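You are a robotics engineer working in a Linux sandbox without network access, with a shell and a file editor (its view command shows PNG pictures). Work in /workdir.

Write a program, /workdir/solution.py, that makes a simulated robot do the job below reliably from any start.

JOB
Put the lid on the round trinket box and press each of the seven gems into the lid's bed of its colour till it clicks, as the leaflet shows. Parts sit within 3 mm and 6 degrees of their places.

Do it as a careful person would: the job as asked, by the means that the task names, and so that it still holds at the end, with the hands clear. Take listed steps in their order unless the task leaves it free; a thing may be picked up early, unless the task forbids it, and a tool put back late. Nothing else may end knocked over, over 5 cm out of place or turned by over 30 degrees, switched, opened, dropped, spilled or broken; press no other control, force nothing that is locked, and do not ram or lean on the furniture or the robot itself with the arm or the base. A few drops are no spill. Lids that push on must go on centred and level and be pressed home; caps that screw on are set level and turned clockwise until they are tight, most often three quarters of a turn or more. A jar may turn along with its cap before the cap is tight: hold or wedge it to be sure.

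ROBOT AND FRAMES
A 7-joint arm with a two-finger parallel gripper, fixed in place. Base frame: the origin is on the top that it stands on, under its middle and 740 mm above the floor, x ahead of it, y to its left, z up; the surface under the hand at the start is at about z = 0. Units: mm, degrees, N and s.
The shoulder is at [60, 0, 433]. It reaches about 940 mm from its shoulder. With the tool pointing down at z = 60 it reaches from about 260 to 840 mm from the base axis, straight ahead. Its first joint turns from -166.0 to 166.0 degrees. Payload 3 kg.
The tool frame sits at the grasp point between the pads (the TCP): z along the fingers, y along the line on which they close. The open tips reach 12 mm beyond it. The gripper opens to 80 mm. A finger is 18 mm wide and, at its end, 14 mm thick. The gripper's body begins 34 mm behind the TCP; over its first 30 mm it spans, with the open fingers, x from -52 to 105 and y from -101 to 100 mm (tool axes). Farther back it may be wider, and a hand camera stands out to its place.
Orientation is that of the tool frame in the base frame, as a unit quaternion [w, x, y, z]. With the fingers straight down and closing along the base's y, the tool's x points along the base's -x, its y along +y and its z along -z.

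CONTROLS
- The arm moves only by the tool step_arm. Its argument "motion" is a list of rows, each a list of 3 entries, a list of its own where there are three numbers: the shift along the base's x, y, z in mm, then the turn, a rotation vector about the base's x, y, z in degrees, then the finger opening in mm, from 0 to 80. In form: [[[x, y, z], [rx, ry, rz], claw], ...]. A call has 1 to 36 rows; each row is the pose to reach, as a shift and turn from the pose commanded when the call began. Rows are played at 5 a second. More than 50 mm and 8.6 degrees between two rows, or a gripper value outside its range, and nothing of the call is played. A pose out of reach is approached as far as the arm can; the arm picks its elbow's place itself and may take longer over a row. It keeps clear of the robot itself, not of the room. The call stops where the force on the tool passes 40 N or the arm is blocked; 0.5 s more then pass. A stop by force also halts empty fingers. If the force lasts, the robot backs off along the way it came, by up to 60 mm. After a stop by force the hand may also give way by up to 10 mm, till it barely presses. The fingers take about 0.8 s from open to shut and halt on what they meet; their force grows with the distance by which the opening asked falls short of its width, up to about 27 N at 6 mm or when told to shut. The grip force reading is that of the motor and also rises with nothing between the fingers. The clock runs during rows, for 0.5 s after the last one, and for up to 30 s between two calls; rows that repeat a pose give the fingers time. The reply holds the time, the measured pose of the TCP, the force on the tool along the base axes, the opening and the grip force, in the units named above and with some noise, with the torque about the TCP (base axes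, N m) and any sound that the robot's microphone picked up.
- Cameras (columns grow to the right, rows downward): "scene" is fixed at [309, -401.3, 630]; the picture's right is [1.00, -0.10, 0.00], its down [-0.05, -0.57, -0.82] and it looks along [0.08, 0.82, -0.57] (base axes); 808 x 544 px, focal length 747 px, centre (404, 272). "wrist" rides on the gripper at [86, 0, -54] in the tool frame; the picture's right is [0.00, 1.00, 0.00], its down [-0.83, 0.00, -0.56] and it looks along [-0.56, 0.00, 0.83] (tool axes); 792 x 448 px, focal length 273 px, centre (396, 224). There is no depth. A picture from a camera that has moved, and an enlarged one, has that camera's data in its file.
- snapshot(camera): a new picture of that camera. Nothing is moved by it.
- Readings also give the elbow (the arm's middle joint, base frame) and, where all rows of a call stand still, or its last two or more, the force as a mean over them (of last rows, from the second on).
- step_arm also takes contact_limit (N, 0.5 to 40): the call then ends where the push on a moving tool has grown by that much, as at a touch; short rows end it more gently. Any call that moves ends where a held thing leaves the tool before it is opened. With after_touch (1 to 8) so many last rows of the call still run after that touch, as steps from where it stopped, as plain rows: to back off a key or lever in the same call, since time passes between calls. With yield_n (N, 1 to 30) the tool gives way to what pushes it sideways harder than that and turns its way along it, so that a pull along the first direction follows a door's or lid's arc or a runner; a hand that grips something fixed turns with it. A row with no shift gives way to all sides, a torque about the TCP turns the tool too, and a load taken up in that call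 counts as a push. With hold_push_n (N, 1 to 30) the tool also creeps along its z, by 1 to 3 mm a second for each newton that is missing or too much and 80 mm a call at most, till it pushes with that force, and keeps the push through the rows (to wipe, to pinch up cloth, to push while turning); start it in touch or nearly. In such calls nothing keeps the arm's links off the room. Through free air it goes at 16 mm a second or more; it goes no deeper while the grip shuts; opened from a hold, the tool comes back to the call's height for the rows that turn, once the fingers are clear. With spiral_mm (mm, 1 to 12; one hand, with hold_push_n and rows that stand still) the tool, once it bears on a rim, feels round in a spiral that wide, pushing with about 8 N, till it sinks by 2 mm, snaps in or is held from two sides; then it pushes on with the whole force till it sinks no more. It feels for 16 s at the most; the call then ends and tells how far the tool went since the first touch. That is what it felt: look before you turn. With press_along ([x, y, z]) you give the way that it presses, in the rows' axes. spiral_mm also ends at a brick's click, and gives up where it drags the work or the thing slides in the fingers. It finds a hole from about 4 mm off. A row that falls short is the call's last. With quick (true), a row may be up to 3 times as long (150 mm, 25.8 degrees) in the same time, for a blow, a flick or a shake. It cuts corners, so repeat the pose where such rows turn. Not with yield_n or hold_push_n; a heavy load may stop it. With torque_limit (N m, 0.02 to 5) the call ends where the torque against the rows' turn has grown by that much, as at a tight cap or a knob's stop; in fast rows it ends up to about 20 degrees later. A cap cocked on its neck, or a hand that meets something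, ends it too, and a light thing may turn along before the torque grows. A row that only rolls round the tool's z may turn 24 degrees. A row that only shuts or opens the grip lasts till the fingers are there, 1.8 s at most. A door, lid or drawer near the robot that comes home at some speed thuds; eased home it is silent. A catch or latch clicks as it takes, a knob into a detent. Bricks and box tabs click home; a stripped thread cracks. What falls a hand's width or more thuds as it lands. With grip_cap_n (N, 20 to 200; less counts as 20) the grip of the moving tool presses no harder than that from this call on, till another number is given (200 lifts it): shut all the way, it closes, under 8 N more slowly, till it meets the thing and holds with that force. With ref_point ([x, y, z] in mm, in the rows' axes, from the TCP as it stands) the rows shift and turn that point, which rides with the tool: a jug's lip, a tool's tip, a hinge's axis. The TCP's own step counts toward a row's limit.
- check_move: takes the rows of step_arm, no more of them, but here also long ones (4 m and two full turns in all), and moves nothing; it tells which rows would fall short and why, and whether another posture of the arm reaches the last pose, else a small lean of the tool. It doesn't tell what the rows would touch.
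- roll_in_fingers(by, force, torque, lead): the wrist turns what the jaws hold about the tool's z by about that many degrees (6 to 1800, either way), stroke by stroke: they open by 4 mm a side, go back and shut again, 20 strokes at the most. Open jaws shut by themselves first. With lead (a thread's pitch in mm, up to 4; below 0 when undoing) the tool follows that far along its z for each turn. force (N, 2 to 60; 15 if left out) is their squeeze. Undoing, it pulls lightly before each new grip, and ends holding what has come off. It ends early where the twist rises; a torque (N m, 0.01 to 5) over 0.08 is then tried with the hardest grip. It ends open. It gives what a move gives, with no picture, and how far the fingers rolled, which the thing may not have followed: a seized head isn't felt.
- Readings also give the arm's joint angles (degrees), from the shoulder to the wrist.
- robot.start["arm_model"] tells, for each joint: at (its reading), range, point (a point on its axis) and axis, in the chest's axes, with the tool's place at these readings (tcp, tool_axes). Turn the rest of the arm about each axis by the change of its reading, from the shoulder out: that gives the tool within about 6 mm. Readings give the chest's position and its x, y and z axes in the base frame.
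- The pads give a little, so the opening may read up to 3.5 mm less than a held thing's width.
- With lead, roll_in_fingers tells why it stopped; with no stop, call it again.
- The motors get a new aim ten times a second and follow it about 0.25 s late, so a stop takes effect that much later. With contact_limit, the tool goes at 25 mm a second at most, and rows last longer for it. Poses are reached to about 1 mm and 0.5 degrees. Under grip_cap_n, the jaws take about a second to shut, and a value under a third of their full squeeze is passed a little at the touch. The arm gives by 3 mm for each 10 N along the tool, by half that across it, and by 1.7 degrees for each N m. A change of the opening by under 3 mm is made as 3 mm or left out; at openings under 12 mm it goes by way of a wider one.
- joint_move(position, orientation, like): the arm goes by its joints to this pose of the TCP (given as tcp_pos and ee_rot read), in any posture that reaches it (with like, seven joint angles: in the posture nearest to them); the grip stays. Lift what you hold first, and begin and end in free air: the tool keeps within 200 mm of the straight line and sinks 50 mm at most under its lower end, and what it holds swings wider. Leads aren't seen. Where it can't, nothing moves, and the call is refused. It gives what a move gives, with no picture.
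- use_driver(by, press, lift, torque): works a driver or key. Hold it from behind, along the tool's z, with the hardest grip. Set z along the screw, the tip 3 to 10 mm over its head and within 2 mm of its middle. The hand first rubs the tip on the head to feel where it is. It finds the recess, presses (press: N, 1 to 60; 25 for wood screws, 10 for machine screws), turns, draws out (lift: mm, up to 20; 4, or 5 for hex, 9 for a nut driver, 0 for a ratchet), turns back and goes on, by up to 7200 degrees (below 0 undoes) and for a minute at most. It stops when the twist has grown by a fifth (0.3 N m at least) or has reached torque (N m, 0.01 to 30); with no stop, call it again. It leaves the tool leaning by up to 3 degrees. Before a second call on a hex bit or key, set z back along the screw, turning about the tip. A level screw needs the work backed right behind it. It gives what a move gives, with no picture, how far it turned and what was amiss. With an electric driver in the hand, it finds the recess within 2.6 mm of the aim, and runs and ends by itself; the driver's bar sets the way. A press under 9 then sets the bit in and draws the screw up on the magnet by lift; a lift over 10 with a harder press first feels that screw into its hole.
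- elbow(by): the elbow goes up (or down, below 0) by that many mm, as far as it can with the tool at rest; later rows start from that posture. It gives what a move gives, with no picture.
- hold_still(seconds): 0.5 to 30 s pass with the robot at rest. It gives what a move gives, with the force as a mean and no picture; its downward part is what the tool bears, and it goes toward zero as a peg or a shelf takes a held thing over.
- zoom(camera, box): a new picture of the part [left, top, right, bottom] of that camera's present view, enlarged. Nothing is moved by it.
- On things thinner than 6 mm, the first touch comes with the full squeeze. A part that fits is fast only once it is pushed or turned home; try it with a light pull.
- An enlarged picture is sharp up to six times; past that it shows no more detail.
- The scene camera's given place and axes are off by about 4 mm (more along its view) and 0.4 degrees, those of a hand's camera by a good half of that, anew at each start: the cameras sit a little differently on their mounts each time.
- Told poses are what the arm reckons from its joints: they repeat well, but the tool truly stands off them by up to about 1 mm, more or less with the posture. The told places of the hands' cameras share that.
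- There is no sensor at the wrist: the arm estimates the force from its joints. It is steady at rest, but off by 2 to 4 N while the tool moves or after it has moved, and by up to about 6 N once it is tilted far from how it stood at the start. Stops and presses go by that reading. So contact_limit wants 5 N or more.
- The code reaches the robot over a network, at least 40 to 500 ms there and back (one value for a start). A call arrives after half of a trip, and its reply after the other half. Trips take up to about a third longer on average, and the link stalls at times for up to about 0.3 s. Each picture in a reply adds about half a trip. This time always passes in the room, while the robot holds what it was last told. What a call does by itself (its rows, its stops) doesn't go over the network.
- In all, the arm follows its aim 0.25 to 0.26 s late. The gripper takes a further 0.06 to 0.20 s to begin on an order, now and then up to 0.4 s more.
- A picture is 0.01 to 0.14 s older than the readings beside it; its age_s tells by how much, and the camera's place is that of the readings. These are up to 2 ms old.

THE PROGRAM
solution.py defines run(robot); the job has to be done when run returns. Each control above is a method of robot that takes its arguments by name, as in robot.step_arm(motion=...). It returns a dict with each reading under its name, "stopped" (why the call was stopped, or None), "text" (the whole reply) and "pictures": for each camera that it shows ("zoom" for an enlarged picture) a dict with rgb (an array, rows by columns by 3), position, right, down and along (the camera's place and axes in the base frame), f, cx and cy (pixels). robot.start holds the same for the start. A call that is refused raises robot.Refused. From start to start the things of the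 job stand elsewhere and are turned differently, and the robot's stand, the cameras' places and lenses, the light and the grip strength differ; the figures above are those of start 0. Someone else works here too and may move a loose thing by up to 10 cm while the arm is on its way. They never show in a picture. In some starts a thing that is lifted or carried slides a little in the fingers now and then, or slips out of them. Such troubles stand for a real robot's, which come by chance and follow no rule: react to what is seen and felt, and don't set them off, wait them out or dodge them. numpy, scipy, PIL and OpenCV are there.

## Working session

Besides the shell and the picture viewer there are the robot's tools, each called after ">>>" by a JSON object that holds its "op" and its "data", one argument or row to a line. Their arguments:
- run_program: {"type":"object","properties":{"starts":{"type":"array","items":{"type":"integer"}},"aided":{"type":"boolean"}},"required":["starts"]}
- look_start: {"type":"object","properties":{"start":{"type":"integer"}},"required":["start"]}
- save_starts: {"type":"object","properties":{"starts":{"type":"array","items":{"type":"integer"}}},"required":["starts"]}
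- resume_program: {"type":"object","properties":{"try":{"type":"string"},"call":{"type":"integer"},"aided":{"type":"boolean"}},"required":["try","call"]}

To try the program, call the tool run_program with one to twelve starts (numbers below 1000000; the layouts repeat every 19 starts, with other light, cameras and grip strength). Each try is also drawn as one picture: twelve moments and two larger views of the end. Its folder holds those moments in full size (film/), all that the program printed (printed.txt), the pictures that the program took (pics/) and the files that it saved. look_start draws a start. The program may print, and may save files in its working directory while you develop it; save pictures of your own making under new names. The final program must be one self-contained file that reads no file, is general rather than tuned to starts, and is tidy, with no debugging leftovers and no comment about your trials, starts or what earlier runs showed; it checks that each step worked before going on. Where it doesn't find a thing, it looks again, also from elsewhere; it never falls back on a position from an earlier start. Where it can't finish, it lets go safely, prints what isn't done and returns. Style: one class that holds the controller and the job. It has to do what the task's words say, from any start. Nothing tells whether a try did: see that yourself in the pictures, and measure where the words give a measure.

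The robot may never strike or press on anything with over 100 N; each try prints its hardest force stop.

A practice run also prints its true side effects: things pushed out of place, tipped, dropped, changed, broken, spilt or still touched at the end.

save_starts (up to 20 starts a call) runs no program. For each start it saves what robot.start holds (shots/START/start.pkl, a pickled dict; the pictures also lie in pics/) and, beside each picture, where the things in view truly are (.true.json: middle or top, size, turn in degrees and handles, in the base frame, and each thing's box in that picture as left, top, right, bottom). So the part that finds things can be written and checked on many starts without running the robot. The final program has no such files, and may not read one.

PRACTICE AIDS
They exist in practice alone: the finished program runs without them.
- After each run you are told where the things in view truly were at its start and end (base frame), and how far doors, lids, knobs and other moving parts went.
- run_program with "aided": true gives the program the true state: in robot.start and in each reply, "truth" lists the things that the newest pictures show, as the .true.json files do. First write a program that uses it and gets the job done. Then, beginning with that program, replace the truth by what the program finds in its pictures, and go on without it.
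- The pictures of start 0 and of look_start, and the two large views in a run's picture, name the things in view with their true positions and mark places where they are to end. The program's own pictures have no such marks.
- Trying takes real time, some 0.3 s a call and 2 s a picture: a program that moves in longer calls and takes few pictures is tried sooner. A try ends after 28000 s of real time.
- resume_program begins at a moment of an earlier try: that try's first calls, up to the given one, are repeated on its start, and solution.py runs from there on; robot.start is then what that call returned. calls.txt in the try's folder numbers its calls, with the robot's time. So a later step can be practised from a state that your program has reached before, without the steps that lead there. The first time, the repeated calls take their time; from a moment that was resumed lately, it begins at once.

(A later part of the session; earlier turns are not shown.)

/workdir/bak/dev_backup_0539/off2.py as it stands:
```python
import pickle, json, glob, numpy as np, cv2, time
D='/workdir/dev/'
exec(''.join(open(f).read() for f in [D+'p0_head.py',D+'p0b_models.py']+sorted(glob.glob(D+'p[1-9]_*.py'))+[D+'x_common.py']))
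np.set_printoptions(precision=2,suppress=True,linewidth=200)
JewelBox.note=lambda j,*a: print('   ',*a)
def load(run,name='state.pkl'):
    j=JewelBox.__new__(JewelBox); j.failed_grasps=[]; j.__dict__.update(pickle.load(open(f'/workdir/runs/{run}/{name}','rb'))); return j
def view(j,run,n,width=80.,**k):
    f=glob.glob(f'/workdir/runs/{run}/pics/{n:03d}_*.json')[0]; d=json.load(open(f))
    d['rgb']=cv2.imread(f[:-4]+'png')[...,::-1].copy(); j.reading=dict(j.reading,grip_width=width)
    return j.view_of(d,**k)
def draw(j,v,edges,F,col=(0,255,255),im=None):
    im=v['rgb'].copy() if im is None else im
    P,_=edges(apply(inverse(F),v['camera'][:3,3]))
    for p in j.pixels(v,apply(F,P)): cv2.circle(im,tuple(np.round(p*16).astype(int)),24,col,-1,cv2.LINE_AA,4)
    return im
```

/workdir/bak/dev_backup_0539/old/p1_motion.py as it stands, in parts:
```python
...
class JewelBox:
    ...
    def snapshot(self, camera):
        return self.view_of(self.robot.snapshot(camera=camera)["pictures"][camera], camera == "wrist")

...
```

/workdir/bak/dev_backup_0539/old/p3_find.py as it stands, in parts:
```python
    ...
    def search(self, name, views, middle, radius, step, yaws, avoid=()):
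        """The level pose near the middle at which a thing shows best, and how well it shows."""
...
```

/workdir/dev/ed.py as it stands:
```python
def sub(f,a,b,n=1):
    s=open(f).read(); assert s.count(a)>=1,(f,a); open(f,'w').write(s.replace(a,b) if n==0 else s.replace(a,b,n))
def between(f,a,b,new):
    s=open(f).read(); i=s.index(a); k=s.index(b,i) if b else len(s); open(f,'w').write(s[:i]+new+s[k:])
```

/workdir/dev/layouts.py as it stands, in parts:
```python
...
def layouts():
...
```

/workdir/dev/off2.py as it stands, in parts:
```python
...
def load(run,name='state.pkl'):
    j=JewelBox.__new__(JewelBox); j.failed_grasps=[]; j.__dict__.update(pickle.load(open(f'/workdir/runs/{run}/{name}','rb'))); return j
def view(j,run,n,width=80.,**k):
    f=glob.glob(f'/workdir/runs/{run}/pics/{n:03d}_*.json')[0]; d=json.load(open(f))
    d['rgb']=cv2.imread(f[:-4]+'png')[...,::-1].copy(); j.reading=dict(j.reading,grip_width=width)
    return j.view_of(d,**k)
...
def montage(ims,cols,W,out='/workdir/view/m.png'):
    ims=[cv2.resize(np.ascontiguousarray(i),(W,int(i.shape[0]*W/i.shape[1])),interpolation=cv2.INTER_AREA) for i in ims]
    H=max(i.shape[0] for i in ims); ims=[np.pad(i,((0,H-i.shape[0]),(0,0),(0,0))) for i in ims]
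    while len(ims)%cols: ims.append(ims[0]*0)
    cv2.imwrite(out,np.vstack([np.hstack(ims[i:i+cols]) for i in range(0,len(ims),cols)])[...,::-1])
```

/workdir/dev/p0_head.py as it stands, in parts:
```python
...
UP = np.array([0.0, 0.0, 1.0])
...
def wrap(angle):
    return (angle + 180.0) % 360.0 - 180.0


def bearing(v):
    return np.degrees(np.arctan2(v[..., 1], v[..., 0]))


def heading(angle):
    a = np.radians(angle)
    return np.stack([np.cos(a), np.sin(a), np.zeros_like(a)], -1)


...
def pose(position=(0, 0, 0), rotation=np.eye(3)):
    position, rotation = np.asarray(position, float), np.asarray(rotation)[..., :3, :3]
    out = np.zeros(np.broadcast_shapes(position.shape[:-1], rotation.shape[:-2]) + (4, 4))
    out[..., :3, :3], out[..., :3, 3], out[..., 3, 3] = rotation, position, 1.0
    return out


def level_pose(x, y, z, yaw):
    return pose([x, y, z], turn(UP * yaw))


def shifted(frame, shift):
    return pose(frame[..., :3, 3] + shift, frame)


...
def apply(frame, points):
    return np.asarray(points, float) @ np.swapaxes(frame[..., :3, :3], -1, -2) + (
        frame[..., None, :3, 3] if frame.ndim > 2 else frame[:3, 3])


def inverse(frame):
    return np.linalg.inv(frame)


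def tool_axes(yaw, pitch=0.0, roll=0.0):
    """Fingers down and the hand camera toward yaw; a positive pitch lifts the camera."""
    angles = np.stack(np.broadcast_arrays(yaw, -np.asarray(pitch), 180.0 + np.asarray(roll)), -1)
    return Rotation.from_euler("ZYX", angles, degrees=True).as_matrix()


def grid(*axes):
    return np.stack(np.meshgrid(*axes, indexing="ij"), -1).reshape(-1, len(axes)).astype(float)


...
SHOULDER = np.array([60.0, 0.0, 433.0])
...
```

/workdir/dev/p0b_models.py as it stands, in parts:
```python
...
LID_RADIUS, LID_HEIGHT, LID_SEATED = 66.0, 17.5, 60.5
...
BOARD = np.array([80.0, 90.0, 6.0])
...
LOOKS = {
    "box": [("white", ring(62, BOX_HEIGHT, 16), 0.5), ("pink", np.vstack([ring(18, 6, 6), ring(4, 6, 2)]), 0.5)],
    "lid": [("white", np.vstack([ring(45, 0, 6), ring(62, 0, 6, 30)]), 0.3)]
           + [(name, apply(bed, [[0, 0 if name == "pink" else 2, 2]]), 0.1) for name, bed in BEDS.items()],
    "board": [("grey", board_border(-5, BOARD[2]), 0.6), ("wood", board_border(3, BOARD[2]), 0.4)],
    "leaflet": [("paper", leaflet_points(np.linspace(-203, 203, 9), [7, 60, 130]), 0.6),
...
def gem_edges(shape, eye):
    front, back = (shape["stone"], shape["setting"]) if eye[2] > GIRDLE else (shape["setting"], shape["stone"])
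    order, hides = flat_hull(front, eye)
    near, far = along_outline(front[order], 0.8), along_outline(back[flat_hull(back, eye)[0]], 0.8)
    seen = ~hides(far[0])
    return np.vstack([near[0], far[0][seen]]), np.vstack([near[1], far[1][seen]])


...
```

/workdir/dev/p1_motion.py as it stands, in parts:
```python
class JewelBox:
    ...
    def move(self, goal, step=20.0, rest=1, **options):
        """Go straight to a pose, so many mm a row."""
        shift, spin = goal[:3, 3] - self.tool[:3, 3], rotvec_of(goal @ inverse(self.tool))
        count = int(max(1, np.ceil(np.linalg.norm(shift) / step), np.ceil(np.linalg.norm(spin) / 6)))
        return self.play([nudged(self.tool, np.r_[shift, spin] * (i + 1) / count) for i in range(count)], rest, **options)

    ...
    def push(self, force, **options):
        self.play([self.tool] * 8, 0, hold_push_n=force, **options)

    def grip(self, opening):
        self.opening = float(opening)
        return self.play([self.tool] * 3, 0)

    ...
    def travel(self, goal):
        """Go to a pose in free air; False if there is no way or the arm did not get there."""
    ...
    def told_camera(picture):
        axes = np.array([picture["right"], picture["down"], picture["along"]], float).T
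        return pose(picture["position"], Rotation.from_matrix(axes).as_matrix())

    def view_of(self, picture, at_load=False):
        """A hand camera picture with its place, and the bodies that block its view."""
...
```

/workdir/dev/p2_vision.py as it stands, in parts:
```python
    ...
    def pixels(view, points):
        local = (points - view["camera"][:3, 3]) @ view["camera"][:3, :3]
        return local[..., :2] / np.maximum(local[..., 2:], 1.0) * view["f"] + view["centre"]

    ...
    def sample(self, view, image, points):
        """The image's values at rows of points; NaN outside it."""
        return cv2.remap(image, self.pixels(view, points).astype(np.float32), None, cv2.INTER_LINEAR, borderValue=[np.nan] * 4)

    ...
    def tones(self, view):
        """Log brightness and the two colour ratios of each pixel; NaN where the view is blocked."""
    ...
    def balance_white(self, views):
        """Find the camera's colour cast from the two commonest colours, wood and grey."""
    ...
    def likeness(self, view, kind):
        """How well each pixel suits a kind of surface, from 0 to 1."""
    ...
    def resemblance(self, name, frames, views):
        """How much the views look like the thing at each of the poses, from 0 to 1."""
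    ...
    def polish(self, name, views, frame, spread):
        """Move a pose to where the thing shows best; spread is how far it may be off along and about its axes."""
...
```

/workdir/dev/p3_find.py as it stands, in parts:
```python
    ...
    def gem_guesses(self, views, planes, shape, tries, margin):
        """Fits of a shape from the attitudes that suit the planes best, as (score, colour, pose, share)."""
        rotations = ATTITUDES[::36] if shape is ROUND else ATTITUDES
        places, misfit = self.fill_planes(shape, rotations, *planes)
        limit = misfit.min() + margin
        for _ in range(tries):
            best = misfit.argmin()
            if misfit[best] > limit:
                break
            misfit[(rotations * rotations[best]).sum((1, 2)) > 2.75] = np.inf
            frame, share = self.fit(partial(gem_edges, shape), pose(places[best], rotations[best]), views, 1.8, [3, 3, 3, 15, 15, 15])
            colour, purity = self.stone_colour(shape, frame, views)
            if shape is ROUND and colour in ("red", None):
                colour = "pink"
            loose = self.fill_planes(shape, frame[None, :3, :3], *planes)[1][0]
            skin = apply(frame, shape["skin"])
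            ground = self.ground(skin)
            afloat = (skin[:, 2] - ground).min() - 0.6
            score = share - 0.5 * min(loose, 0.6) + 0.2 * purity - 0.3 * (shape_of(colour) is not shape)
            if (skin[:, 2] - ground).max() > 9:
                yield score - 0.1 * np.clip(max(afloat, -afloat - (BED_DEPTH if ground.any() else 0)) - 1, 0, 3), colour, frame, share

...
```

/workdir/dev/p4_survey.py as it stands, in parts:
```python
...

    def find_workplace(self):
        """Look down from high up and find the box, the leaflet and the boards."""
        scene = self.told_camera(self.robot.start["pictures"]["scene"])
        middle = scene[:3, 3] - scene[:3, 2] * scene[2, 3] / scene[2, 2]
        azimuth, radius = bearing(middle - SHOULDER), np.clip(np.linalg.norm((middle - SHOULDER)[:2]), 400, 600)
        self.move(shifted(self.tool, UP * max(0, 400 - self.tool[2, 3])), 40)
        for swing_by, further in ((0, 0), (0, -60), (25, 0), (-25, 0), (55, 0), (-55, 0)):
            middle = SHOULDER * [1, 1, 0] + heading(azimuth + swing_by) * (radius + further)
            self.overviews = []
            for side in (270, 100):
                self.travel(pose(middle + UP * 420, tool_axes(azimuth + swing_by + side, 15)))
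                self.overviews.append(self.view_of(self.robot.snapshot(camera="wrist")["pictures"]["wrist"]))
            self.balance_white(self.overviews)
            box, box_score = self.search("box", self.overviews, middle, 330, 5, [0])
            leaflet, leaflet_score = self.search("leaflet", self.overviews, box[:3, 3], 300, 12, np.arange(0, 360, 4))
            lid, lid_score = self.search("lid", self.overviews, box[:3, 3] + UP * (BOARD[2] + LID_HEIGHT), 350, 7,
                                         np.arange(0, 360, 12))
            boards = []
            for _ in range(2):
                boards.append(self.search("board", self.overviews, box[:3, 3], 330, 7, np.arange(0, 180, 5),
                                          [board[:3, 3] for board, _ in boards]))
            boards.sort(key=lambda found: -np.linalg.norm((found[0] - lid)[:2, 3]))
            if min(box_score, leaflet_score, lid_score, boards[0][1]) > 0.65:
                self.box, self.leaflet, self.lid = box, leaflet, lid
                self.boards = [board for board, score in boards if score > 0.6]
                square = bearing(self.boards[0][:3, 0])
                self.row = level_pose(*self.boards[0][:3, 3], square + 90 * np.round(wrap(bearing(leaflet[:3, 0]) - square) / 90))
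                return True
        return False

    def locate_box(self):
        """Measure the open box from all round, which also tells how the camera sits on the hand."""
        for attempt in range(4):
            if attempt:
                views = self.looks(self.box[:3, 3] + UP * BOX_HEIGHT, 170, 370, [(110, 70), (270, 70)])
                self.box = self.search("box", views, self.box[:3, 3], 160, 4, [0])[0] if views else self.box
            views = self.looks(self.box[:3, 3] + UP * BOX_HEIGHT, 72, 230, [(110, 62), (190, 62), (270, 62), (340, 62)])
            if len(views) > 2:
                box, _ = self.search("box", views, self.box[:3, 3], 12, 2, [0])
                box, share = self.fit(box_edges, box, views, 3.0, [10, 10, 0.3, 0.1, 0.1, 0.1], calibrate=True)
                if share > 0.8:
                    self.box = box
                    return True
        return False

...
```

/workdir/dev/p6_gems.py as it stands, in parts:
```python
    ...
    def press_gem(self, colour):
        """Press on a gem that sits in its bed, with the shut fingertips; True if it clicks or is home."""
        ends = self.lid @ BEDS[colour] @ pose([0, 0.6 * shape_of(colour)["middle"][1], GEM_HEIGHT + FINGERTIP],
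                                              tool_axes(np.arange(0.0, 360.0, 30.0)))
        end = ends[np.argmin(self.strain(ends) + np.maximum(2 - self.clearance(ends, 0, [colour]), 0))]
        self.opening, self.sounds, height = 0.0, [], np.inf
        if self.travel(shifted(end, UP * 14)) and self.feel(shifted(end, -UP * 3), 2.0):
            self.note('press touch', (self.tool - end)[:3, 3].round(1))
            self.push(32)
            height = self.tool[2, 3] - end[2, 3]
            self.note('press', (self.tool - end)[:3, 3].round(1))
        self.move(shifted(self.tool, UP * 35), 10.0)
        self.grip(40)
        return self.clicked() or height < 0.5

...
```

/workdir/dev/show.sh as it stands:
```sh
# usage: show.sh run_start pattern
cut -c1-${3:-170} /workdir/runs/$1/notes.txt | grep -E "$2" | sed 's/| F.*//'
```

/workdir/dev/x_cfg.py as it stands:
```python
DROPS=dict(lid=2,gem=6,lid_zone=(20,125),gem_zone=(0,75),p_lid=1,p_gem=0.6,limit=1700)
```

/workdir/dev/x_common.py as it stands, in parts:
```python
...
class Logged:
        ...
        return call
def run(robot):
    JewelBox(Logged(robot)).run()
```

>>> {"op": "run_program", "data": {
  "starts": [2,3,5,12],
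  "aided": true
}}

```text
start 2: the program crashed; ended at 425 s after 232 calls; force stops 0; side effects: none; picture: runs/022_start2/film.png
truly, at the start (base frame, mm): round trinket box middle [190.0, -405.0, 25.0], turned -90.0 degrees; trinket box lid middle [192.0, -208.0, 26.0], turned -96.0 degrees; red teardrop gem middle [255.0, -595.0, 14.0], turned -90.0 degrees; orange teardrop gem middle [201.0, -544.0, 14.0], turned -30.0 degrees; yellow teardrop gem middle [184.0, -648.0, 14.0], turned 105.0 degrees; green teardrop gem middle [116.0, -551.0, 14.0], turned -156.0 degrees; blue teardrop gem middle [284.0, -508.0, 11.0], turned -163.0 degrees; purple teardrop gem middle [243.0, -662.0, 14.0], turned -17.0 degrees; round pink gem middle [118.0, -634.0, 14.0], turned 41.0 degrees; jewelled box leaflet middle [482.0, -394.0, 133.0], turned -85.0 degrees; lid board middle [192.0, -208.0, 3.0], turned -96.0 degrees
truly, at the end (base frame, mm): round trinket box middle [190.0, -405.0, 25.0], turned -90.0 degrees; trinket box lid middle [190.0, -406.0, 63.0], turned -89.0 degrees; red teardrop gem middle [255.0, -595.0, 14.0], turned -90.0 degrees; orange teardrop gem middle [213.0, -443.0, 66.0], turned -90.0 degrees; yellow teardrop gem middle [168.0, -443.0, 64.0], turned -90.0 degrees; green teardrop gem middle [116.0, -551.0, 14.0], turned -156.0 degrees; blue teardrop gem middle [284.0, -508.0, 11.0], turned -163.0 degrees; purple teardrop gem middle [243.0, -662.0, 14.0], turned -17.0 degrees; round pink gem middle [118.0, -634.0, 14.0], turned 41.0 degrees; gem board middle [200.0, -595.0, 3.0], turned -90.0 degrees; jewelled box leaflet middle [482.0, -394.0, 133.0], turned -85.0 degrees; lid board middle [192.0, -207.0, 3.0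], turned -96.0 degrees
Traceback (most recent call last):
  File "solution.py", line 1484, in run
    j=JewelBox(Logged(robot,DROPS.get('limit',2500),hook)); j.run()
                                                            ~~~~~^^
  File "solution.py", line 1416, in run
    self.work()
    ~~~~~~~~~^^
  File "solution.py", line 1410, in work
    self.set_gem(colour)
    ~~~~~~~~~~~~^^^^^^^^
  File "solution.py", line 1352, in set_gem
    done = self.press_gem(colour)
  File "solution.py", line 1333, in press_gem
    if self.travel(shifted(end, UP * 14)) and self.feel(shifted(end, -UP * 3), 2.0):
       ~~~~~~~~~~~^^^^^^^^^^^^^^^^^^^^^^^
  File "solution.py", line 510, in travel
    self.play(way, 2)
    ~~~~~~~~~^^^^^^^^
  File "solution.py", line 346, in play
    reply = self.take_reading(self.robot.step_arm(motion=rows, **options))
                              ~~~~~~~~~~~~~~~~~~~^^^^^^^^^^^^^^^^^^^^^^^^
  File "solution.py", line 1458, in call
    return (s.hook and name=='step_arm' and s.hook(s,k)) or s.raw(name,**k)
                                            ~~~~~~^^^^^
  File "solution.py", line 1479, in hook
    s.raw('step_arm',motion=[[[0,0,0],[0,0,0],w]]*3)
    ~~~~~^^^^^^^^^^^^^^^^^^^^^^^^^^^^^^^^^^^^^^^^^^^
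  File "solution.py", line 1443, in raw
    r=getattr(s.r,name)(**k); s.n+=1
Refused: 87.6 is not a number from 0 to 80

start 3: the program crashed; ended at 619 s after 343 calls; force stops 0; side effects: jewel orange is still touched; picture: runs/022_start3/film.png
truly, at the start (base frame, mm): round trinket box middle [190.0, -455.0, 25.0], turned -90.0 degrees; trinket box lid middle [194.0, -230.0, 26.0], turned -96.0 degrees; red teardrop gem middle [282.0, -674.0, 14.0], turned 96.0 degrees; orange teardrop gem middle [215.0, -582.0, 14.0], turned -72.0 degrees; yellow teardrop gem middle [162.0, -597.0, 14.0], turned -165.0 degrees; green teardrop gem middle [260.0, -617.0, 14.0], turned -44.0 degrees; blue teardrop gem middle [125.0, -597.0, 14.0], turned 83.0 degrees; purple teardrop gem middle [135.0, -712.0, 14.0], turned 44.0 degrees; round pink gem middle [120.0, -671.0, 14.0], turned 170.0 degrees; lid board middle [194.0, -230.0, 3.0], turned -96.0 degrees
truly, at the end (base frame, mm): round trinket box middle [190.0, -455.0, 25.0], turned -90.0 degrees; trinket box lid middle [191.0, -456.0, 63.0], turned -96.0 degrees; red teardrop gem middle [282.0, -674.0, 14.0], turned 96.0 degrees; orange teardrop gem middle [210.0, -495.0, 66.0], turned -97.0 degrees; yellow teardrop gem middle [165.0, -491.0, 64.0], turned -96.0 degrees; green teardrop gem middle [260.0, -617.0, 14.0], turned -44.0 degrees; blue teardrop gem middle [125.0, -597.0, 14.0], turned 83.0 degrees; purple teardrop gem middle [135.0, -712.0, 14.0], turned 44.0 degrees; round pink gem middle [120.0, -671.0, 14.0], turned 170.0 degrees; gem board middle [200.0, -645.0, 3.0], turned -90.0 degrees; jewelled box leaflet middle [459.0, -418.0, 133.0], turned -91.0 degrees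; lid board middle [194.0, -229.0, 3.0], turned -96.0 degrees
Traceback (most recent call last):
  File "solution.py", line 1484, in run
    j=JewelBox(Logged(robot,DROPS.get('limit',2500),hook)); j.run()
                                                            ~~~~~^^
  File "solution.py", line 1416, in run
    self.work()
    ~~~~~~~~~^^
  File "solution.py", line 1410, in work
    self.set_gem(colour)
    ~~~~~~~~~~~~^^^^^^^^
  File "solution.py", line 1352, in set_gem
    done = self.press_gem(colour)
  File "solution.py", line 1335, in press_gem
    self.push(32)
    ~~~~~~~~~^^^^
  File "solution.py", line 366, in push
    self.play([self.tool] * 8, 0, hold_push_n=force, **options)
    ~~~~~~~~~^^^^^^^^^^^^^^^^^^^^^^^^^^^^^^^^^^^^^^^^^^^^^^^^^^
  File "solution.py", line 346, in play
    reply = self.take_reading(self.robot.step_arm(motion=rows, **options))
                              ~~~~~~~~~~~~~~~~~~~^^^^^^^^^^^^^^^^^^^^^^^^
  File "solution.py", line 1458, in call
    return (s.hook and name=='step_arm' and s.hook(s,k)) or s.raw(name,**k)
                                                            ~~~~~^^^^^^^^^^
  File "solution.py", line 1443, in raw
    r=getattr(s.r,name)(**k); s.n+=1
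Refused: 32 is not a number from 1 to 30

start 5: the program crashed; ended at 472 s after 238 calls; force stops 0; side effects: none; picture: runs/022_start5/film.png
truly, at the start (base frame, mm): round trinket box middle [240.0, -405.0, 25.0], turned -90.0 degrees; trinket box lid middle [250.0, -151.0, 26.0], turned -101.0 degrees; red teardrop gem middle [300.0, -558.0, 14.0], turned -81.0 degrees; orange teardrop gem middle [322.0, -646.0, 14.0], turned 63.0 degrees; yellow teardrop gem middle [244.0, -685.0, 9.0], turned 19.0 degrees; green teardrop gem middle [206.0, -644.0, 14.0], turned 111.0 degrees; blue teardrop gem middle [164.0, -655.0, 14.0], turned -163.0 degrees; purple teardrop gem middle [339.0, -596.0, 14.0], turned -16.0 degrees; round pink gem middle [185.0, -574.0, 14.0], turned -147.0 degrees
truly, at the end (base frame, mm): round trinket box middle [240.0, -405.0, 25.0], turned -90.0 degrees; trinket box lid middle [241.0, -405.0, 63.0], turned -90.0 degrees; red teardrop gem middle [301.0, -558.0, 14.0], turned -81.0 degrees; orange teardrop gem middle [322.0, -646.0, 14.0], turned 63.0 degrees; yellow teardrop gem middle [218.0, -442.0, 66.0], turned -91.0 degrees; green teardrop gem middle [206.0, -644.0, 14.0], turned 111.0 degrees; blue teardrop gem middle [164.0, -655.0, 14.0], turned -163.0 degrees; purple teardrop gem middle [339.0, -596.0, 14.0], turned -16.0 degrees; round pink gem middle [185.0, -574.0, 14.0], turned -147.0 degrees; gem board middle [250.0, -595.0, 3.0], turned -90.0 degrees; jewelled box leaflet middle [507.0, -415.0, 133.0], turned -92.0 degrees; lid board middle [250.0, -151.0, 3.0], turned -101.0 degrees
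Traceback (most recent call last):
  File "solution.py", line 1484, in run
    j=JewelBox(Logged(robot,DROPS.get('limit',2500),hook)); j.run()
                                                            ~~~~~^^
  File "solution.py", line 1416, in run
    self.work()
    ~~~~~~~~~^^
  File "solution.py", line 1410, in work
    self.set_gem(colour)
    ~~~~~~~~~~~~^^^^^^^^
  File "solution.py", line 1352, in set_gem
    done = self.press_gem(colour)
  File "solution.py", line 1333, in press_gem
    if self.travel(shifted(end, UP * 14)) and self.feel(shifted(end, -UP * 3), 2.0):
       ~~~~~~~~~~~^^^^^^^^^^^^^^^^^^^^^^^
  File "solution.py", line 510, in travel
    self.play(way, 2)
    ~~~~~~~~~^^^^^^^^
  File "solution.py", line 346, in play
    reply = self.take_reading(self.robot.step_arm(motion=rows, **options))
                              ~~~~~~~~~~~~~~~~~~~^^^^^^^^^^^^^^^^^^^^^^^^
  File "solution.py", line 1458, in call
    return (s.hook and name=='step_arm' and s.hook(s,k)) or s.raw(name,**k)
                                            ~~~~~~^^^^^
  File "solution.py", line 1479, in hook
    s.raw('step_arm',motion=[[[0,0,0],[0,0,0],w]]*3)
    ~~~~~^^^^^^^^^^^^^^^^^^^^^^^^^^^^^^^^^^^^^^^^^^^
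  File "solution.py", line 1443, in raw
    r=getattr(s.r,name)(**k); s.n+=1
Refused: 88.1 is not a number from 0 to 80

start 12: the program crashed; ended at 426 s after 229 calls; force stops 0; side effects: none; picture: runs/022_start12/film.png
truly, at the start (base frame, mm): round trinket box middle [448.0, 182.0, 25.0], turned 3.0 degrees; trinket box lid middle [223.0, 141.0, 26.0], turned 18.0 degrees; red teardrop gem middle [691.0, 61.0, 14.0], turned -20.0 degrees; orange teardrop gem middle [603.0, 103.0, 14.0], turned -177.0 degrees; yellow teardrop gem middle [632.0, 236.0, 14.0], turned -14.0 degrees; green teardrop gem middle [644.0, 188.0, 14.0], turned -12.0 degrees; blue teardrop gem middle [622.0, 51.0, 8.0], turned 114.0 degrees; purple teardrop gem middle [586.0, 166.0, 14.0], turned -158.0 degrees; round pink gem middle [733.0, 110.0, 11.0], turned 85.0 degrees
truly, at the end (base frame, mm): round trinket box middle [448.0, 182.0, 25.0], turned 3.0 degrees; trinket box lid middle [448.0, 183.0, 63.0], turned 0.0 degrees; red teardrop gem middle [691.0, 61.0, 14.0], turned -20.0 degrees; orange teardrop gem middle [603.0, 103.0, 14.0], turned -177.0 degrees; yellow teardrop gem middle [485.0, 160.0, 66.0], turned 1.0 degrees; green teardrop gem middle [644.0, 188.0, 14.0], turned -12.0 degrees; blue teardrop gem middle [622.0, 51.0, 8.0], turned 114.0 degrees; purple teardrop gem middle [586.0, 166.0, 14.0], turned -158.0 degrees; round pink gem middle [733.0, 110.0, 11.0], turned 85.0 degrees; gem board middle [645.0, 150.0, 3.0], turned 0.0 degrees; jewelled box leaflet middle [450.0, 407.0, 133.0], turned -4.0 degrees; lid board middle [220.0, 140.0, 3.0], turned 18.0 degrees
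Traceback (most recent call last):
  File "solution.py", line 1484, in run
    j=JewelBox(Logged(robot,DROPS.get('limit',2500),hook)); j.run()
                                                            ~~~~~^^
  File "solution.py", line 1416, in run
    self.work()
    ~~~~~~~~~^^
  File "solution.py", line 1410, in work
    self.set_gem(colour)
    ~~~~~~~~~~~~^^^^^^^^
  File "solution.py", line 1352, in set_gem
    done = self.press_gem(colour)
  File "solution.py", line 1333, in press_gem
    if self.travel(shifted(end, UP * 14)) and self.feel(shifted(end, -UP * 3), 2.0):
       ~~~~~~~~~~~^^^^^^^^^^^^^^^^^^^^^^^
  File "solution.py", line 510, in travel
    self.play(way, 2)
    ~~~~~~~~~^^^^^^^^
  File "solution.py", line 346, in play
    reply = self.take_reading(self.robot.step_arm(motion=rows, **options))
                              ~~~~~~~~~~~~~~~~~~~^^^^^^^^^^^^^^^^^^^^^^^^
  File "solution.py", line 1458, in call
    return (s.hook and name=='step_arm' and s.hook(s,k)) or s.raw(name,**k)
                                            ~~~~~~^^^^^
  File "solution.py", line 1479, in hook
    s.raw('step_arm',motion=[[[0,0,0],[0,0,0],w]]*3)
    ~~~~~^^^^^^^^^^^^^^^^^^^^^^^^^^^^^^^^^^^^^^^^^^^
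  File "solution.py", line 1443, in raw
    r=getattr(s.r,name)(**k); s.n+=1
Refused: 87.9 is not a number from 0 to 80
```

```bash
cd /workdir; sh dev/show.sh 022_start3 "DROP|lid at|take_lid|box|lid touch|recogn|==|press|STOP|missed" 150; python - <<'E'
exec(open('/workdir/dev/off2.py').read())
for r in ('022_start3','022_start2','022_start5','022_start12'):
    j=load(r); print(r,j.row[:3,3],bearing(j.row[:3,0]),[ (b[:2,3],bearing(b[:3,0])) for b in j.boards], j.leaflet[:2,3],bearing(j.leaflet[:3,0]))
E
```

```text
[41 #25] lid at [ 194.5 -229.9   23.9] [  0.1  -0.1 -96.4] 
[41 #25] take_lid 9 21.757031284915126 0.3024209046427449 
[57 #36] #### DROPPED lid [ 199. -379.   98.] d 76 
[59 #36] STOP [ 199. -380.  114.] [] 
[70 #43] lid at [ 205.  -352.9   48.2] [-27.5 -19.3 -90.2] 
[70 #43] take_lid 48 23.65863343074414 2.5493067228565782 
[88 #53] #### DROPPED lid [ 208. -346.   98.] d 110 
[90 #53] STOP [ 208. -346.  115.] [] 
[102 #60] lid at [ 204.4 -352.8   48.1] [-27.5 -19.3 -89.8] 
[102 #60] take_lid 48 23.74997560870561 2.5653246769940257 
[154 #88] lid at [ -10.9 -514.4   17.4] [  0.    0.1 -89.9] 
[154 #88] take_lid 7 21.387470887571745 0.0 
[169 #97] box 1.0 [ 0.  -0.1 -0. ] 
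[174 #100] lid touch [-0.8 -0.5  0.2] 
[189 #109] lid at [ 190.6 -455.7   60.6] [ -0.    0.1 -89.5] 
[211 #121] recognised green [ 260.3 -617.4   14. ] tilt 0 low 6.5 0.93 9 3 [ 258. -619.   15.] 
[222 #127] recognised red [ 282.6 -673.8   14.2] tilt 0 low 6.7 0.94 7 3 [ 280. -675.   15.] 
[233 #133] recognised yellow [ 163.5 -598.    14.1] tilt 1 low 6.5 0.78 7 3 [ 160. -597.   15.] 
[244 #139] recognised purple [ 137.5 -712.7   14.1] tilt 0 low 6.5 0.9 7 3 [ 136. -713.   15.] 
[255 #145] recognised blue [ 123.5 -596.2   14.1] tilt 0 low 6.6 0.86 7 3 [ 124. -599.   15.] 
[266 #151] recognised pink [ 120.9 -670.9   14. ] tilt 0 low 6.4 0.94 9 3 [ 120. -671.   15.] 
[278 #157] recognised orange [ 213.1 -582.3   14.1] tilt 0 low 6.6 0.85 7 3 [ 216. -585.   15.] 
[278 #157] == yellow [ 163.5 -598.    14.1] tilt 0 low 6.6 cost 23 room 3.4 width 16.5 sink 0.0 slant 7 roll 7 seats True 
[311 #176] #### DROPPED gem [ 169. -494.  103.] d 44 
[312 #176] STOP [ 169. -494.  119.] [] 
[326 #184] recognised None [ 170.8 -492.8   63.1] tilt 180 low 55.1 0.82 15 3 [ 170. -493.   69.] 
[326 #184] == yellow [ 170.8 -492.8   63.1] tilt 180 low 55.1 cost 502 room 0.7 width 22.5 sink 0.0 slant 0 roll 0 seats False 
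[341 #194] #### DROPPED gem [ 159. -498.   99.] d 52 
[342 #194] STOP [ 159. -497.  115.] [] 
[356 #202] recognised yellow [ 151.8 -497.1   67.8] tilt 0 low 60.3 0.79 17 3 [ 159. -496.   69.] 
[356 #202] == yellow [ 151.8 -497.1   67.8] tilt 0 low 60.3 cost 0 room 4.7 width 16.5 sink 0.0 slant 0 roll 0 seats True 
[375 #215] #### DROPPED gem [ 165. -496.   83.] d 47 
[376 #215] STOP [ 165. -496.   98.] [] 
[390 #224] recognised None [ 168.4 -491.1   63.2] tilt 179 low 55.1 0.81 15 3 [ 168. -492.   69.] 
[390 #224] == yellow [ 168.4 -491.1   63.2] tilt 179 low 55.1 cost 502 room 0.7 width 21.4 sink 0.0 slant 0 roll 0 seats False 
[426 #240] recognised yellow [ -12.8 -500.6    8.1] tilt 0 low 0.5 0.86 7 3 [ -11. -506.    8.] 
[426 #240] == yellow [ -12.8 -500.6    8.1] tilt 0 low 0.6 cost 0 room 6.6 width 16.5 sink 0.0 slant 0 roll 0 seats True 
[447 #251] #### DROPPED gem [ 166. -495.  106.] d 46 
[449 #251] STOP [ 166. -495.  123.] [] 
[461 #259] recognised None [ 166.4 -489.9   58.7] tilt 153 low 48.8 0.31 22 3 [ 169. -491.   69.] 
[486 #272] recognised yellow [  76.2 -552.6    7.1] tilt 90 low 0.5 0.85 7 3 [  78. -553.    9.] 
[486 #272] == yellow [  76.2 -552.6    7.1] tilt 90 low 0.6 cost 265 room 1.7 width 24.8 sink 1.4 slant 0 roll 0 seats False 
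[519 #289] recognised yellow [  -8.3 -513.4    6.9] tilt 90 low 0.4 0.89 6 3 [  -8. -513.    8.] 
[519 #289] == yellow [  -8.3 -513.4    6.9] tilt 90 low 0.4 cost 182 room 1.6 width 24.8 sink 1.4 slant 20 roll 0 seats False 
[550 #305] recognised yellow [  -9.7 -512.7    8. ] tilt 0 low 0.5 0.87 7 3 [ -11. -507.    8.] 
[550 #305] == yellow [  -9.7 -512.7    8. ] tilt 0 low 0.5 cost 0 room 6.5 width 16.5 sink 0.0 slant 0 roll 0 seats True 
[578 #321] == orange [ 213.1 -582.3   14.1] tilt 0 low 6.6 cost 25 room 2.9 width 16.5 sink 0.0 slant 7 roll 7 seats True 
[594 #331] #### DROPPED gem [ 211. -499.  107.] d 47 
[596 #331] STOP [ 210. -498.  122.] [] 
[609 #339] recognised orange [ 209.2 -494.4   66. ] tilt 1 low 58.4 0.87 15 3 [ 208. -494.   69.] 
[609 #339] == press orange [ 209.2 -494.4   66. ] tilt 0 low 58.5 
[619 #342] press touch [ 0.2 -0.6  1.8] 
022_start3 [ 199.86 -643.37    0.  ] -89.82528867955932 [(array([ 200.17, -645.32]), np.float64(90.19489999995061)), (array([ 194.87, -230.41]), np.float64(83.50495576080849))] [ 360.93 -417.49] -90.93571615755442
022_start2 [ 198.58 -592.87    0.  ] -89.82475769544347 [(array([ 199.06, -596.39]), np.float64(89.66921111681043)), (array([ 191.88, -209.65]), np.float64(84.08244759080078))] [ 383.94 -403.03] -84.8176216815096
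022_start5 [ 250.41 -592.15    0.  ] -90.43775201556294 [(array([ 249.27, -594.19]), np.float64(89.47242752553144)), (array([ 251.02, -152.03]), np.float64(79.42039378682375))] [ 407.39 -415.23] -92.0392632961201
022_start12 [640.51 151.85   0.  ] 0.2744201976133845 [(array([645.65, 149.22]), np.float64(-0.442205591937987)), (array([224.15, 141.54]), np.float64(17.82981621698868))] [683.52 349.95] 29.83999787875733
```

```bash
cd /workdir; grep -n -B3 "TRUTH trinket" runs/022_start3/log.txt | tail -22 | cut -c1-210; cat > dev/t13.py <<'E'
exec(open('/workdir/dev/off2.py').read())
j=load('022_start12'); ims=[]
print(j.cast, load('021_start12').leaflet[:3,3])
true=level_pose(450-98*np.sin(np.radians(4)),407-98,0,-4)
for v in j.overviews:
    im=v['rgb'].copy()
    for F,c in ((j.leaflet,(255,0,0)),(true,(0,255,0))):
        for k,P,w in LOOKS['leaflet']:
            for p in j.pixels(v,apply(F,P)): cv2.circle(im,tuple(p.astype(int)),3,c,-1)
    ims.append(im); ims.append(np.dstack([np.nan_to_num(j.likeness(v,'paper'))*255,np.nan_to_num(j.likeness(v,'wood'))*120,0*im[...,0]]).astype(np.uint8))
print(j.resemblance('leaflet',np.array([j.leaflet,true]),j.overviews), j.polish('leaflet',j.overviews,true,[24,24,0,0,0,8]))
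montage(ims,2,700)
E
python dev/t13.py
```

```text
124-97 zoom
125-98 zoom
126:   TRUTH trinket box lid [190.0, -455.0, 77.0] -90.0 0
127-99 171.0 step_arm {'motion': (7, [12.0, 33.0, -7.0], [0.0, -0.0, 0.0], 0.0)} -> [189.8, -455.4, 91.0] pol [-74, 474, -81, 0, 0] q [-56, 33, -12, 137, 30, 13, 14] w 27.7 F [1.5, -2.7, -4.1]   
128:   TRUTH trinket box lid [190.0, -455.0, 63.0] -90.0 0
129-100 174.0 step_arm {'motion': (15, [0.0, -0.0, -21.0], [0.0, -0.0, 0.0], 0.0), 'contact_limit': 7} -> [189.4, -456.0, 76.2] pol [-74, 474, -81, 0, 0] q [-58, 35, -10, 136, 31, 12, 13] w 27.7 F [0.0, 0.0, -1
130:   TRUTH trinket box lid [190.0, -456.0, 63.0] -90.0 0
--
199-166 zoom
200-   TRUTH yellow teardrop gem [168.0, -494.0, 71.0] -92.0 5
201-167 294.9 step_arm {'motion': (6, [1.0, 1.0, -25.0], [0.0, 1.0, -1.0], 0.0)} -> [168.4, -496.8, 81.8] pol [-78, 508, 77, 0, 1] q [-87, 36, 6, 130, -18, 15, -108] w 15.5 F [0.5, -0.6, -0.9]   
202:   TRUTH trinket box lid [191.0, -456.0, 63.0] -89.0 0
--
226-188 334.2 step_arm {'motion': (8, [0.0, -0.0, -20.0], [-0.0, -0.0, -0.0], np.float64(31.453213180030353)), 'contact_limit': 7} -> [170.7, -493.8, 73.9] pol [-77, 506, 42, 0, 0] q [-77, 36, 0, 131, 0, 13, -8
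227-   TRUTH yellow teardrop gem [168.0, -493.0, 66.0] -93.0 2
228-189 335.6 step_arm {'motion': (3, [0.0, 0.0, 0.0], [-0.0, 0.0, 0.0], 0.0)} -> [170.3, -493.6, 73.9] pol [-77, 506, 42, 0, 0] q [-78, 36, 0, 131, 0, 12, -88] w 20.5 F [-2.1, 0.9, 0.4]   
229:   TRUTH trinket box lid [191.0, -456.0, 63.0] -93.0 0
--
275-228 400.9 step_arm {'motion': (8, [-0.0, -1.0, -20.0], [-0.0, 0.0, 0.0], np.float64(30.370709755657106)), 'contact_limit': 7} -> [168.5, -492.2, 74.4] pol [-78, 504, 42, 0, 1] q [-78, 36, 0, 131, -3, 12, -8
276-   TRUTH yellow teardrop gem [166.0, -491.0, 66.0] -97.0 0
277-229 402.5 step_arm {'motion': (3, [0.0, 0.0, 0.0], [0.0, 0.0, -0.0], 0.0)} -> [168.4, -492.1, 74.5] pol [-78, 504, 42, 0, 1] q [-78, 36, 0, 131, -3, 13, -84] w 19.5 F [-0.4, 0.9, 0.5]   
278:   TRUTH trinket box lid [191.0, -456.0, 63.0] -96.0 0
[0.06 0.12] [683.21 352.2    0.  ]
[0.69 0.58] (array([[  1.  ,   0.06,   0.  , 439.58],
       [ -0.06,   1.  ,   0.  , 307.41],
       [  0.  ,   0.  ,   1.  ,   0.  ],
       [  0.  ,   0.  ,   0.  ,   1.  ]]), np.float64(0.7135731518627801))
```

View /workdir/view/m.png

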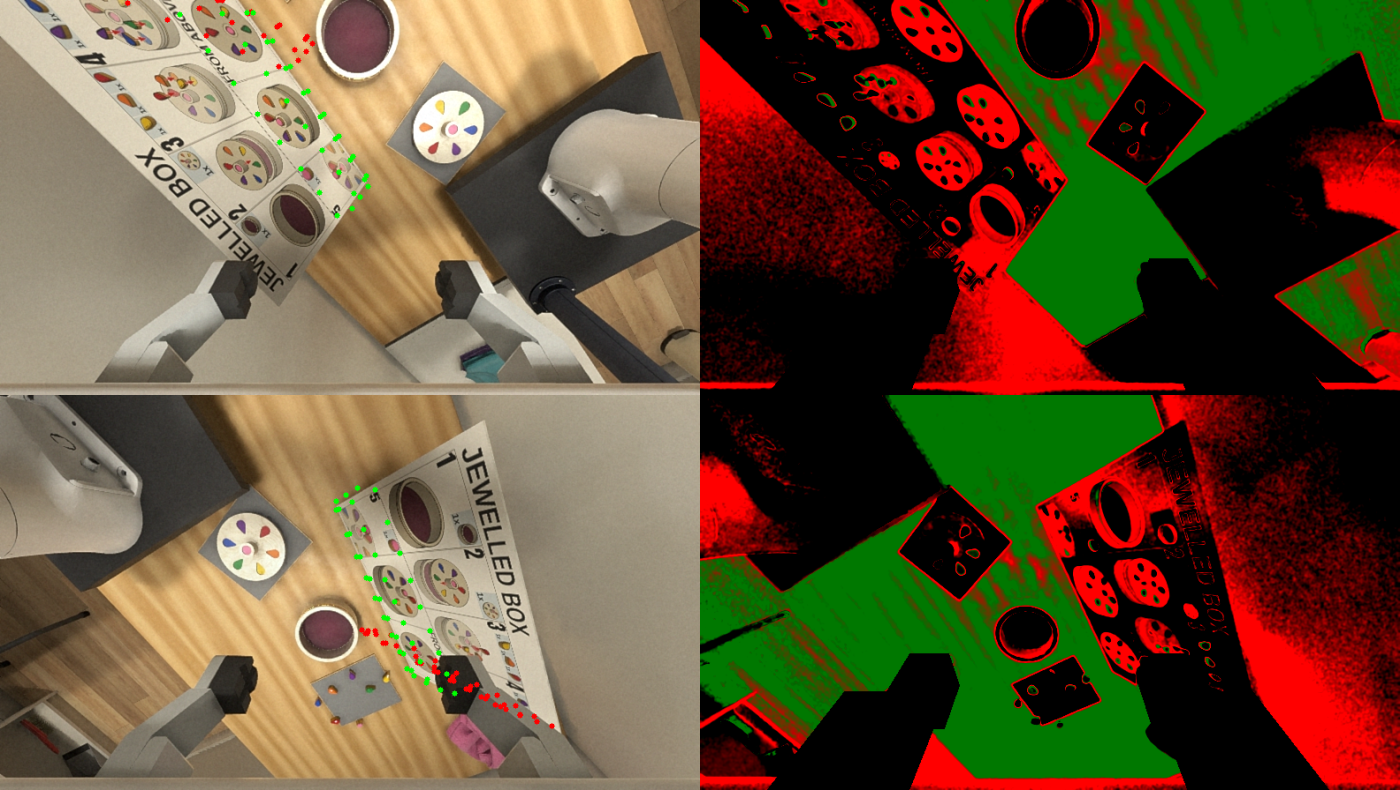

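```bash
cd /workdir; python - <<'E'
exec(open('dev/ed.py').read())
f='dev/p4_survey.py'
between(f,'    def find_workplace','    def locate_box','''    def read_overviews(self, pictures, middle):
        """Find the box, the lid, the boards and the leaflet in pictures from high up; False if one does not show."""
        self.balance_white([self.view_of(picture) for picture in pictures])
        views = [self.view_of(picture) for picture in pictures]
        box, box_score = self.search("box", views, middle, 330, 5, [0])
        lid, lid_score = self.search("lid", views, box[:3, 3] + UP * (BOARD[2] + LID_HEIGHT), 350, 7, np.arange(0, 360, 12))
        boards = []
        for _ in range(2):
            boards.append(self.search("board", views, box[:3, 3], 330, 7, np.arange(0, 180, 5), [board[:3, 3] for board, _ in boards]))
        boards.sort(key=lambda found: -np.linalg.norm((found[0] - lid)[:2, 3]))
        self.note('overview', round(box_score, 2), round(lid_score, 2), [round(b[1], 2) for b in boards], self.cast)
        if min(box_score, lid_score, boards[0][1]) < 0.65:
            return False
        grey = apply(boards[0][0], grid(*[np.linspace(-70, 70, 15)] * 2, [BOARD[2]]))[None]
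        self.cast += np.nanmedian([self.sample(view, self.tones(view), grey)[0, :, 1:] for view in views], (0, 1))
        self.overviews = [self.view_of(picture) for picture in pictures]
        leaflet, leaflet_score = self.search("leaflet", self.overviews, box[:3, 3], 300, 12, np.arange(0, 360, 4))
        self.note('leaflet', round(leaflet_score, 2), leaflet[:2, 3].round(), round(bearing(leaflet[:3, 0])), self.cast.round(2))
        if leaflet_score < 0.65:
            return False
        self.box, self.lid, self.leaflet = box, lid, leaflet
        self.boards = [board for board, score in boards if score > 0.6]
        square = bearing(self.boards[0][:3, 0])
        self.row = level_pose(*self.boards[0][:3, 3], square + 90 * np.round(wrap(bearing(leaflet[:3, 0]) - square) / 90))
        return True

    def find_workplace(self):
        """Look down from high up on the place that the scene camera faces, then on places round about."""
        scene = self.told_camera(self.robot.start["pictures"]["scene"])
        middle = scene[:3, 3] - scene[:3, 2] * scene[2, 3] / scene[2, 2]
        azimuth, radius = bearing(middle - SHOULDER), np.clip(np.linalg.norm((middle - SHOULDER)[:2]), 400, 600)
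        self.move(shifted(self.tool, UP * max(0, 400 - self.tool[2, 3])), 40)
        for swing_by, further in ((0, 0), (0, -60), (25, 0), (-25, 0), (55, 0), (-55, 0)):
            middle = SHOULDER * [1, 1, 0] + heading(azimuth + swing_by) * (radius + further)
            pictures = []
            for side in (270, 100):
                self.travel(pose(middle + UP * 420, tool_axes(azimuth + swing_by + side, 15)))
                pictures.append(self.robot.snapshot(camera="wrist")["pictures"]["wrist"])
            if self.read_overviews(pictures, middle):
                return True
        return False

''')
f='dev/p3_find.py'
sub(f,'''            score = share - 0.5 * min(loose, 0.6)''','''            length = np.mean([len(gem_edges(shape, apply(inverse(frame), view["camera"][:3, 3]))[0]) for view in views])
            score = (1.5 * share - 0.5) * length / 200 - 0.5 * min(loose, 0.6)''')
f='dev/p6_gems.py'
sub(f,'self.push(32)','self.push(30)')
sub(f,'''        self.opening, self.sounds, height = 0.0, [], np.inf
''','''        self.sounds, height = [], np.inf
        self.grip(0)
''')
sub('dev/x_drop.py',"    j=JewelBox(Logged(robot,DROPS.get('limit',2500),hook)); j.run()","    j=JewelBox(Logged(robot,DROPS.get('limit',2500),hook)); guarded(j.run)")
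sub('dev/x_common.py',"""def run(robot):
    JewelBox(Logged(robot)).run()""","""def guarded(f):
    import traceback
    try: f()
    except Exception as e:
        t=traceback.extract_tb(e.__traceback__); print('EXC',repr(e)[:150],[(x.name,x.lineno) for x in t[1:9]])
def run(robot):
    guarded(JewelBox(Logged(robot)).run)""")
E
cat > dev/t14.py <<'E'
exec(open('/workdir/dev/off2.py').read())
import sys; sys.path.insert(0,'/workdir/dev')
from layouts import layouts
L=layouts(); done=set()
for d in sorted(glob.glob('/workdir/runs/*_start*'),reverse=True):
    n=int(d.split('start')[1]); fs=sorted(glob.glob(d+'/pics/*_wrist.json'))[1:3]
    if n in done or len(fs)<2: continue
    P=[]
    for f in fs:
        p=json.load(open(f)); p['rgb']=cv2.imread(f[:-4]+'png')[...,::-1].copy(); P.append(p)
    if min(p['position'][2] for p in P)<440: continue
    done.add(n)
    j=load('022_start12'); j.reading=dict(j.reading,grip_width=80.); j.mount_error=np.eye(4); j.box=j.lid=j.leaflet=None
    out=[]; j.note=lambda *a: out.extend(a)
    T=L[n%19]; mid=np.array(T['round trinket box']['centre'])*[1,1,0]
    ok=j.read_overviews(P,mid+[30,30,0])
    lf=T['jewelled box leaflet']; c=np.array(lf['centre'][:2])-98*heading(lf['yaw']+90.)[:2]
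    print(d.split('/')[-1],ok,*[np.round(o,2) if not isinstance(o,str) else '' for o in out],'| err',ok and ((j.leaflet[:2,3]-c).round(),round(wrap(bearing(j.leaflet[:3,0])-lf['yaw'])),(j.box[:2,3]-mid[:2]).round()))
E
python dev/t14.py
```

```text
022_start5 True  0.98 0.88 [0.87 0.96] [0.03 0.04]  0.9 [ 410. -411.] -92 [0.03 0.04] | err (array([1., 0.]), 0, array([0., 1.]))
022_start3 True  0.98 0.87 [0.88 0.95] [-0.01  0.02]  0.93 [ 362. -416.] -91 [-0.01  0.02] | err (array([1., 1.]), 0, array([1., 2.]))
022_start2 True  0.98 0.87 [0.79 0.88] [0.05 0.04]  0.93 [ 384. -402.] -85 [0.05 0.04] | err (array([0., 0.]), 0, array([0., 1.]))
022_start12 True  0.98 0.84 [0.9 0.9] [0.02 0.07]  0.83 [401. 311.] -3 [0.02 0.07] | err (array([-42.,   1.]), 1, array([-2.,  1.]))
018_start22 True  0.98 0.84 [0.87 0.97] [0.06 0.04]  0.94 [ 361. -418.] -91 [0.06 0.04] | err (array([ 0., -1.]), 0, array([ 0., -0.]))
016_start37 True  0.98 0.88 [0.93 0.93] [-0.04 -0.  ]  0.93 [123. 638.] 38 [-0.04 -0.  ] | err (array([1., 2.]), 0, array([-0., -0.]))
016_start27 True  0.98 0.88 [0.92 0.88] [0.04 0.03]  0.92 [ 495. -194.] -52 [0.04 0.03] | err (array([-0., -0.]), 0, array([-2., -2.]))
011_start20 True  0.98 0.87 [0.9  0.89] [0.08 0.12]  0.93 [ 339. -441.] -91 [0.08 0.12] | err (array([ 1., -1.]), 0, array([0., 1.]))
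008_start36 True  0.98 0.85 [0.82 0.79] [0.02 0.04]  0.92 [ 248. -438.] -93 [0.02 0.04] | err (array([-1., -1.]), 0, array([ 1., -0.]))
008_start34 True  0.93 0.86 [0.79 0.79] [ 0.02 -0.02]  0.88 [ 244. -529.] -87 [ 0.02 -0.02] | err (array([ 2., -1.]), 0, array([1., 0.]))
008_start31 True  0.95 0.88 [0.9  0.94] [0.06 0.06]  0.93 [443. 309.] -4 [0.06 0.06] | err (array([-0.,  0.]), 0, array([ 1., -2.]))
008_start30 True  0.98 0.88 [0.98 0.95] [0.01 0.02]  0.94 [163. 538.] 51 [0.01 0.02] | err (array([-2., -2.]), 0, array([-0., -2.]))
008_start28 True  0.96 0.88 [0.8  0.79] [0.01 0.02]  0.91 [ 264. -400.] -89 [0.01 0.02] | err (array([ 3., -2.]), 0, array([ 1., -1.]))
008_start25 True  0.98 0.83 [0.78 0.85] [0.05 0.08]  0.92 [459. 249.] -1 [0.05 0.08] | err (array([ 1., -0.]), 1, array([ 1., -1.]))
008_start24 True  0.98 0.88 [0.84 0.93] [0.07 0.09]  0.94 [ 408. -411.] -92 [0.07 0.09] | err (array([-1.,  0.]), 0, array([ 2., -0.]))
007_start23 True  0.91 0.88 [0.89 0.9 ] [ 0.01 -0.04]  0.92 [ 340. -543.] -79 [ 0.01 -0.04] | err (array([ 4., -0.]), 0, array([1., 0.]))
007_start21 True  0.98 0.88 [0.79 0.83] [0.04 0.07]  0.94 [ 386. -403.] -84 [0.04 0.07] | err (array([ 2., -0.]), 1, array([ 0., -1.]))
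006_start13 True  0.88 0.87 [0.95 0.92] [-0.04 -0.02]  0.94 [ 370. -373.] -96 [-0.04 -0.02] | err (array([ 1., -1.]), 1, array([-0.,  2.]))
006_start10 True  0.9 0.88 [0.84 0.91] [0.03 0.08]  0.95 [ 344. -365.] -93 [0.03 0.08] | err (array([ 0., -0.]), 0, array([-1.,  0.]))
006_start0 True  0.98 0.82 [0.88 0.92] [0.07 0.05]  0.94 [208. 426.] 38 [0.07 0.05] | err (array([-1., -2.]), 0, array([-1., -0.]))
```

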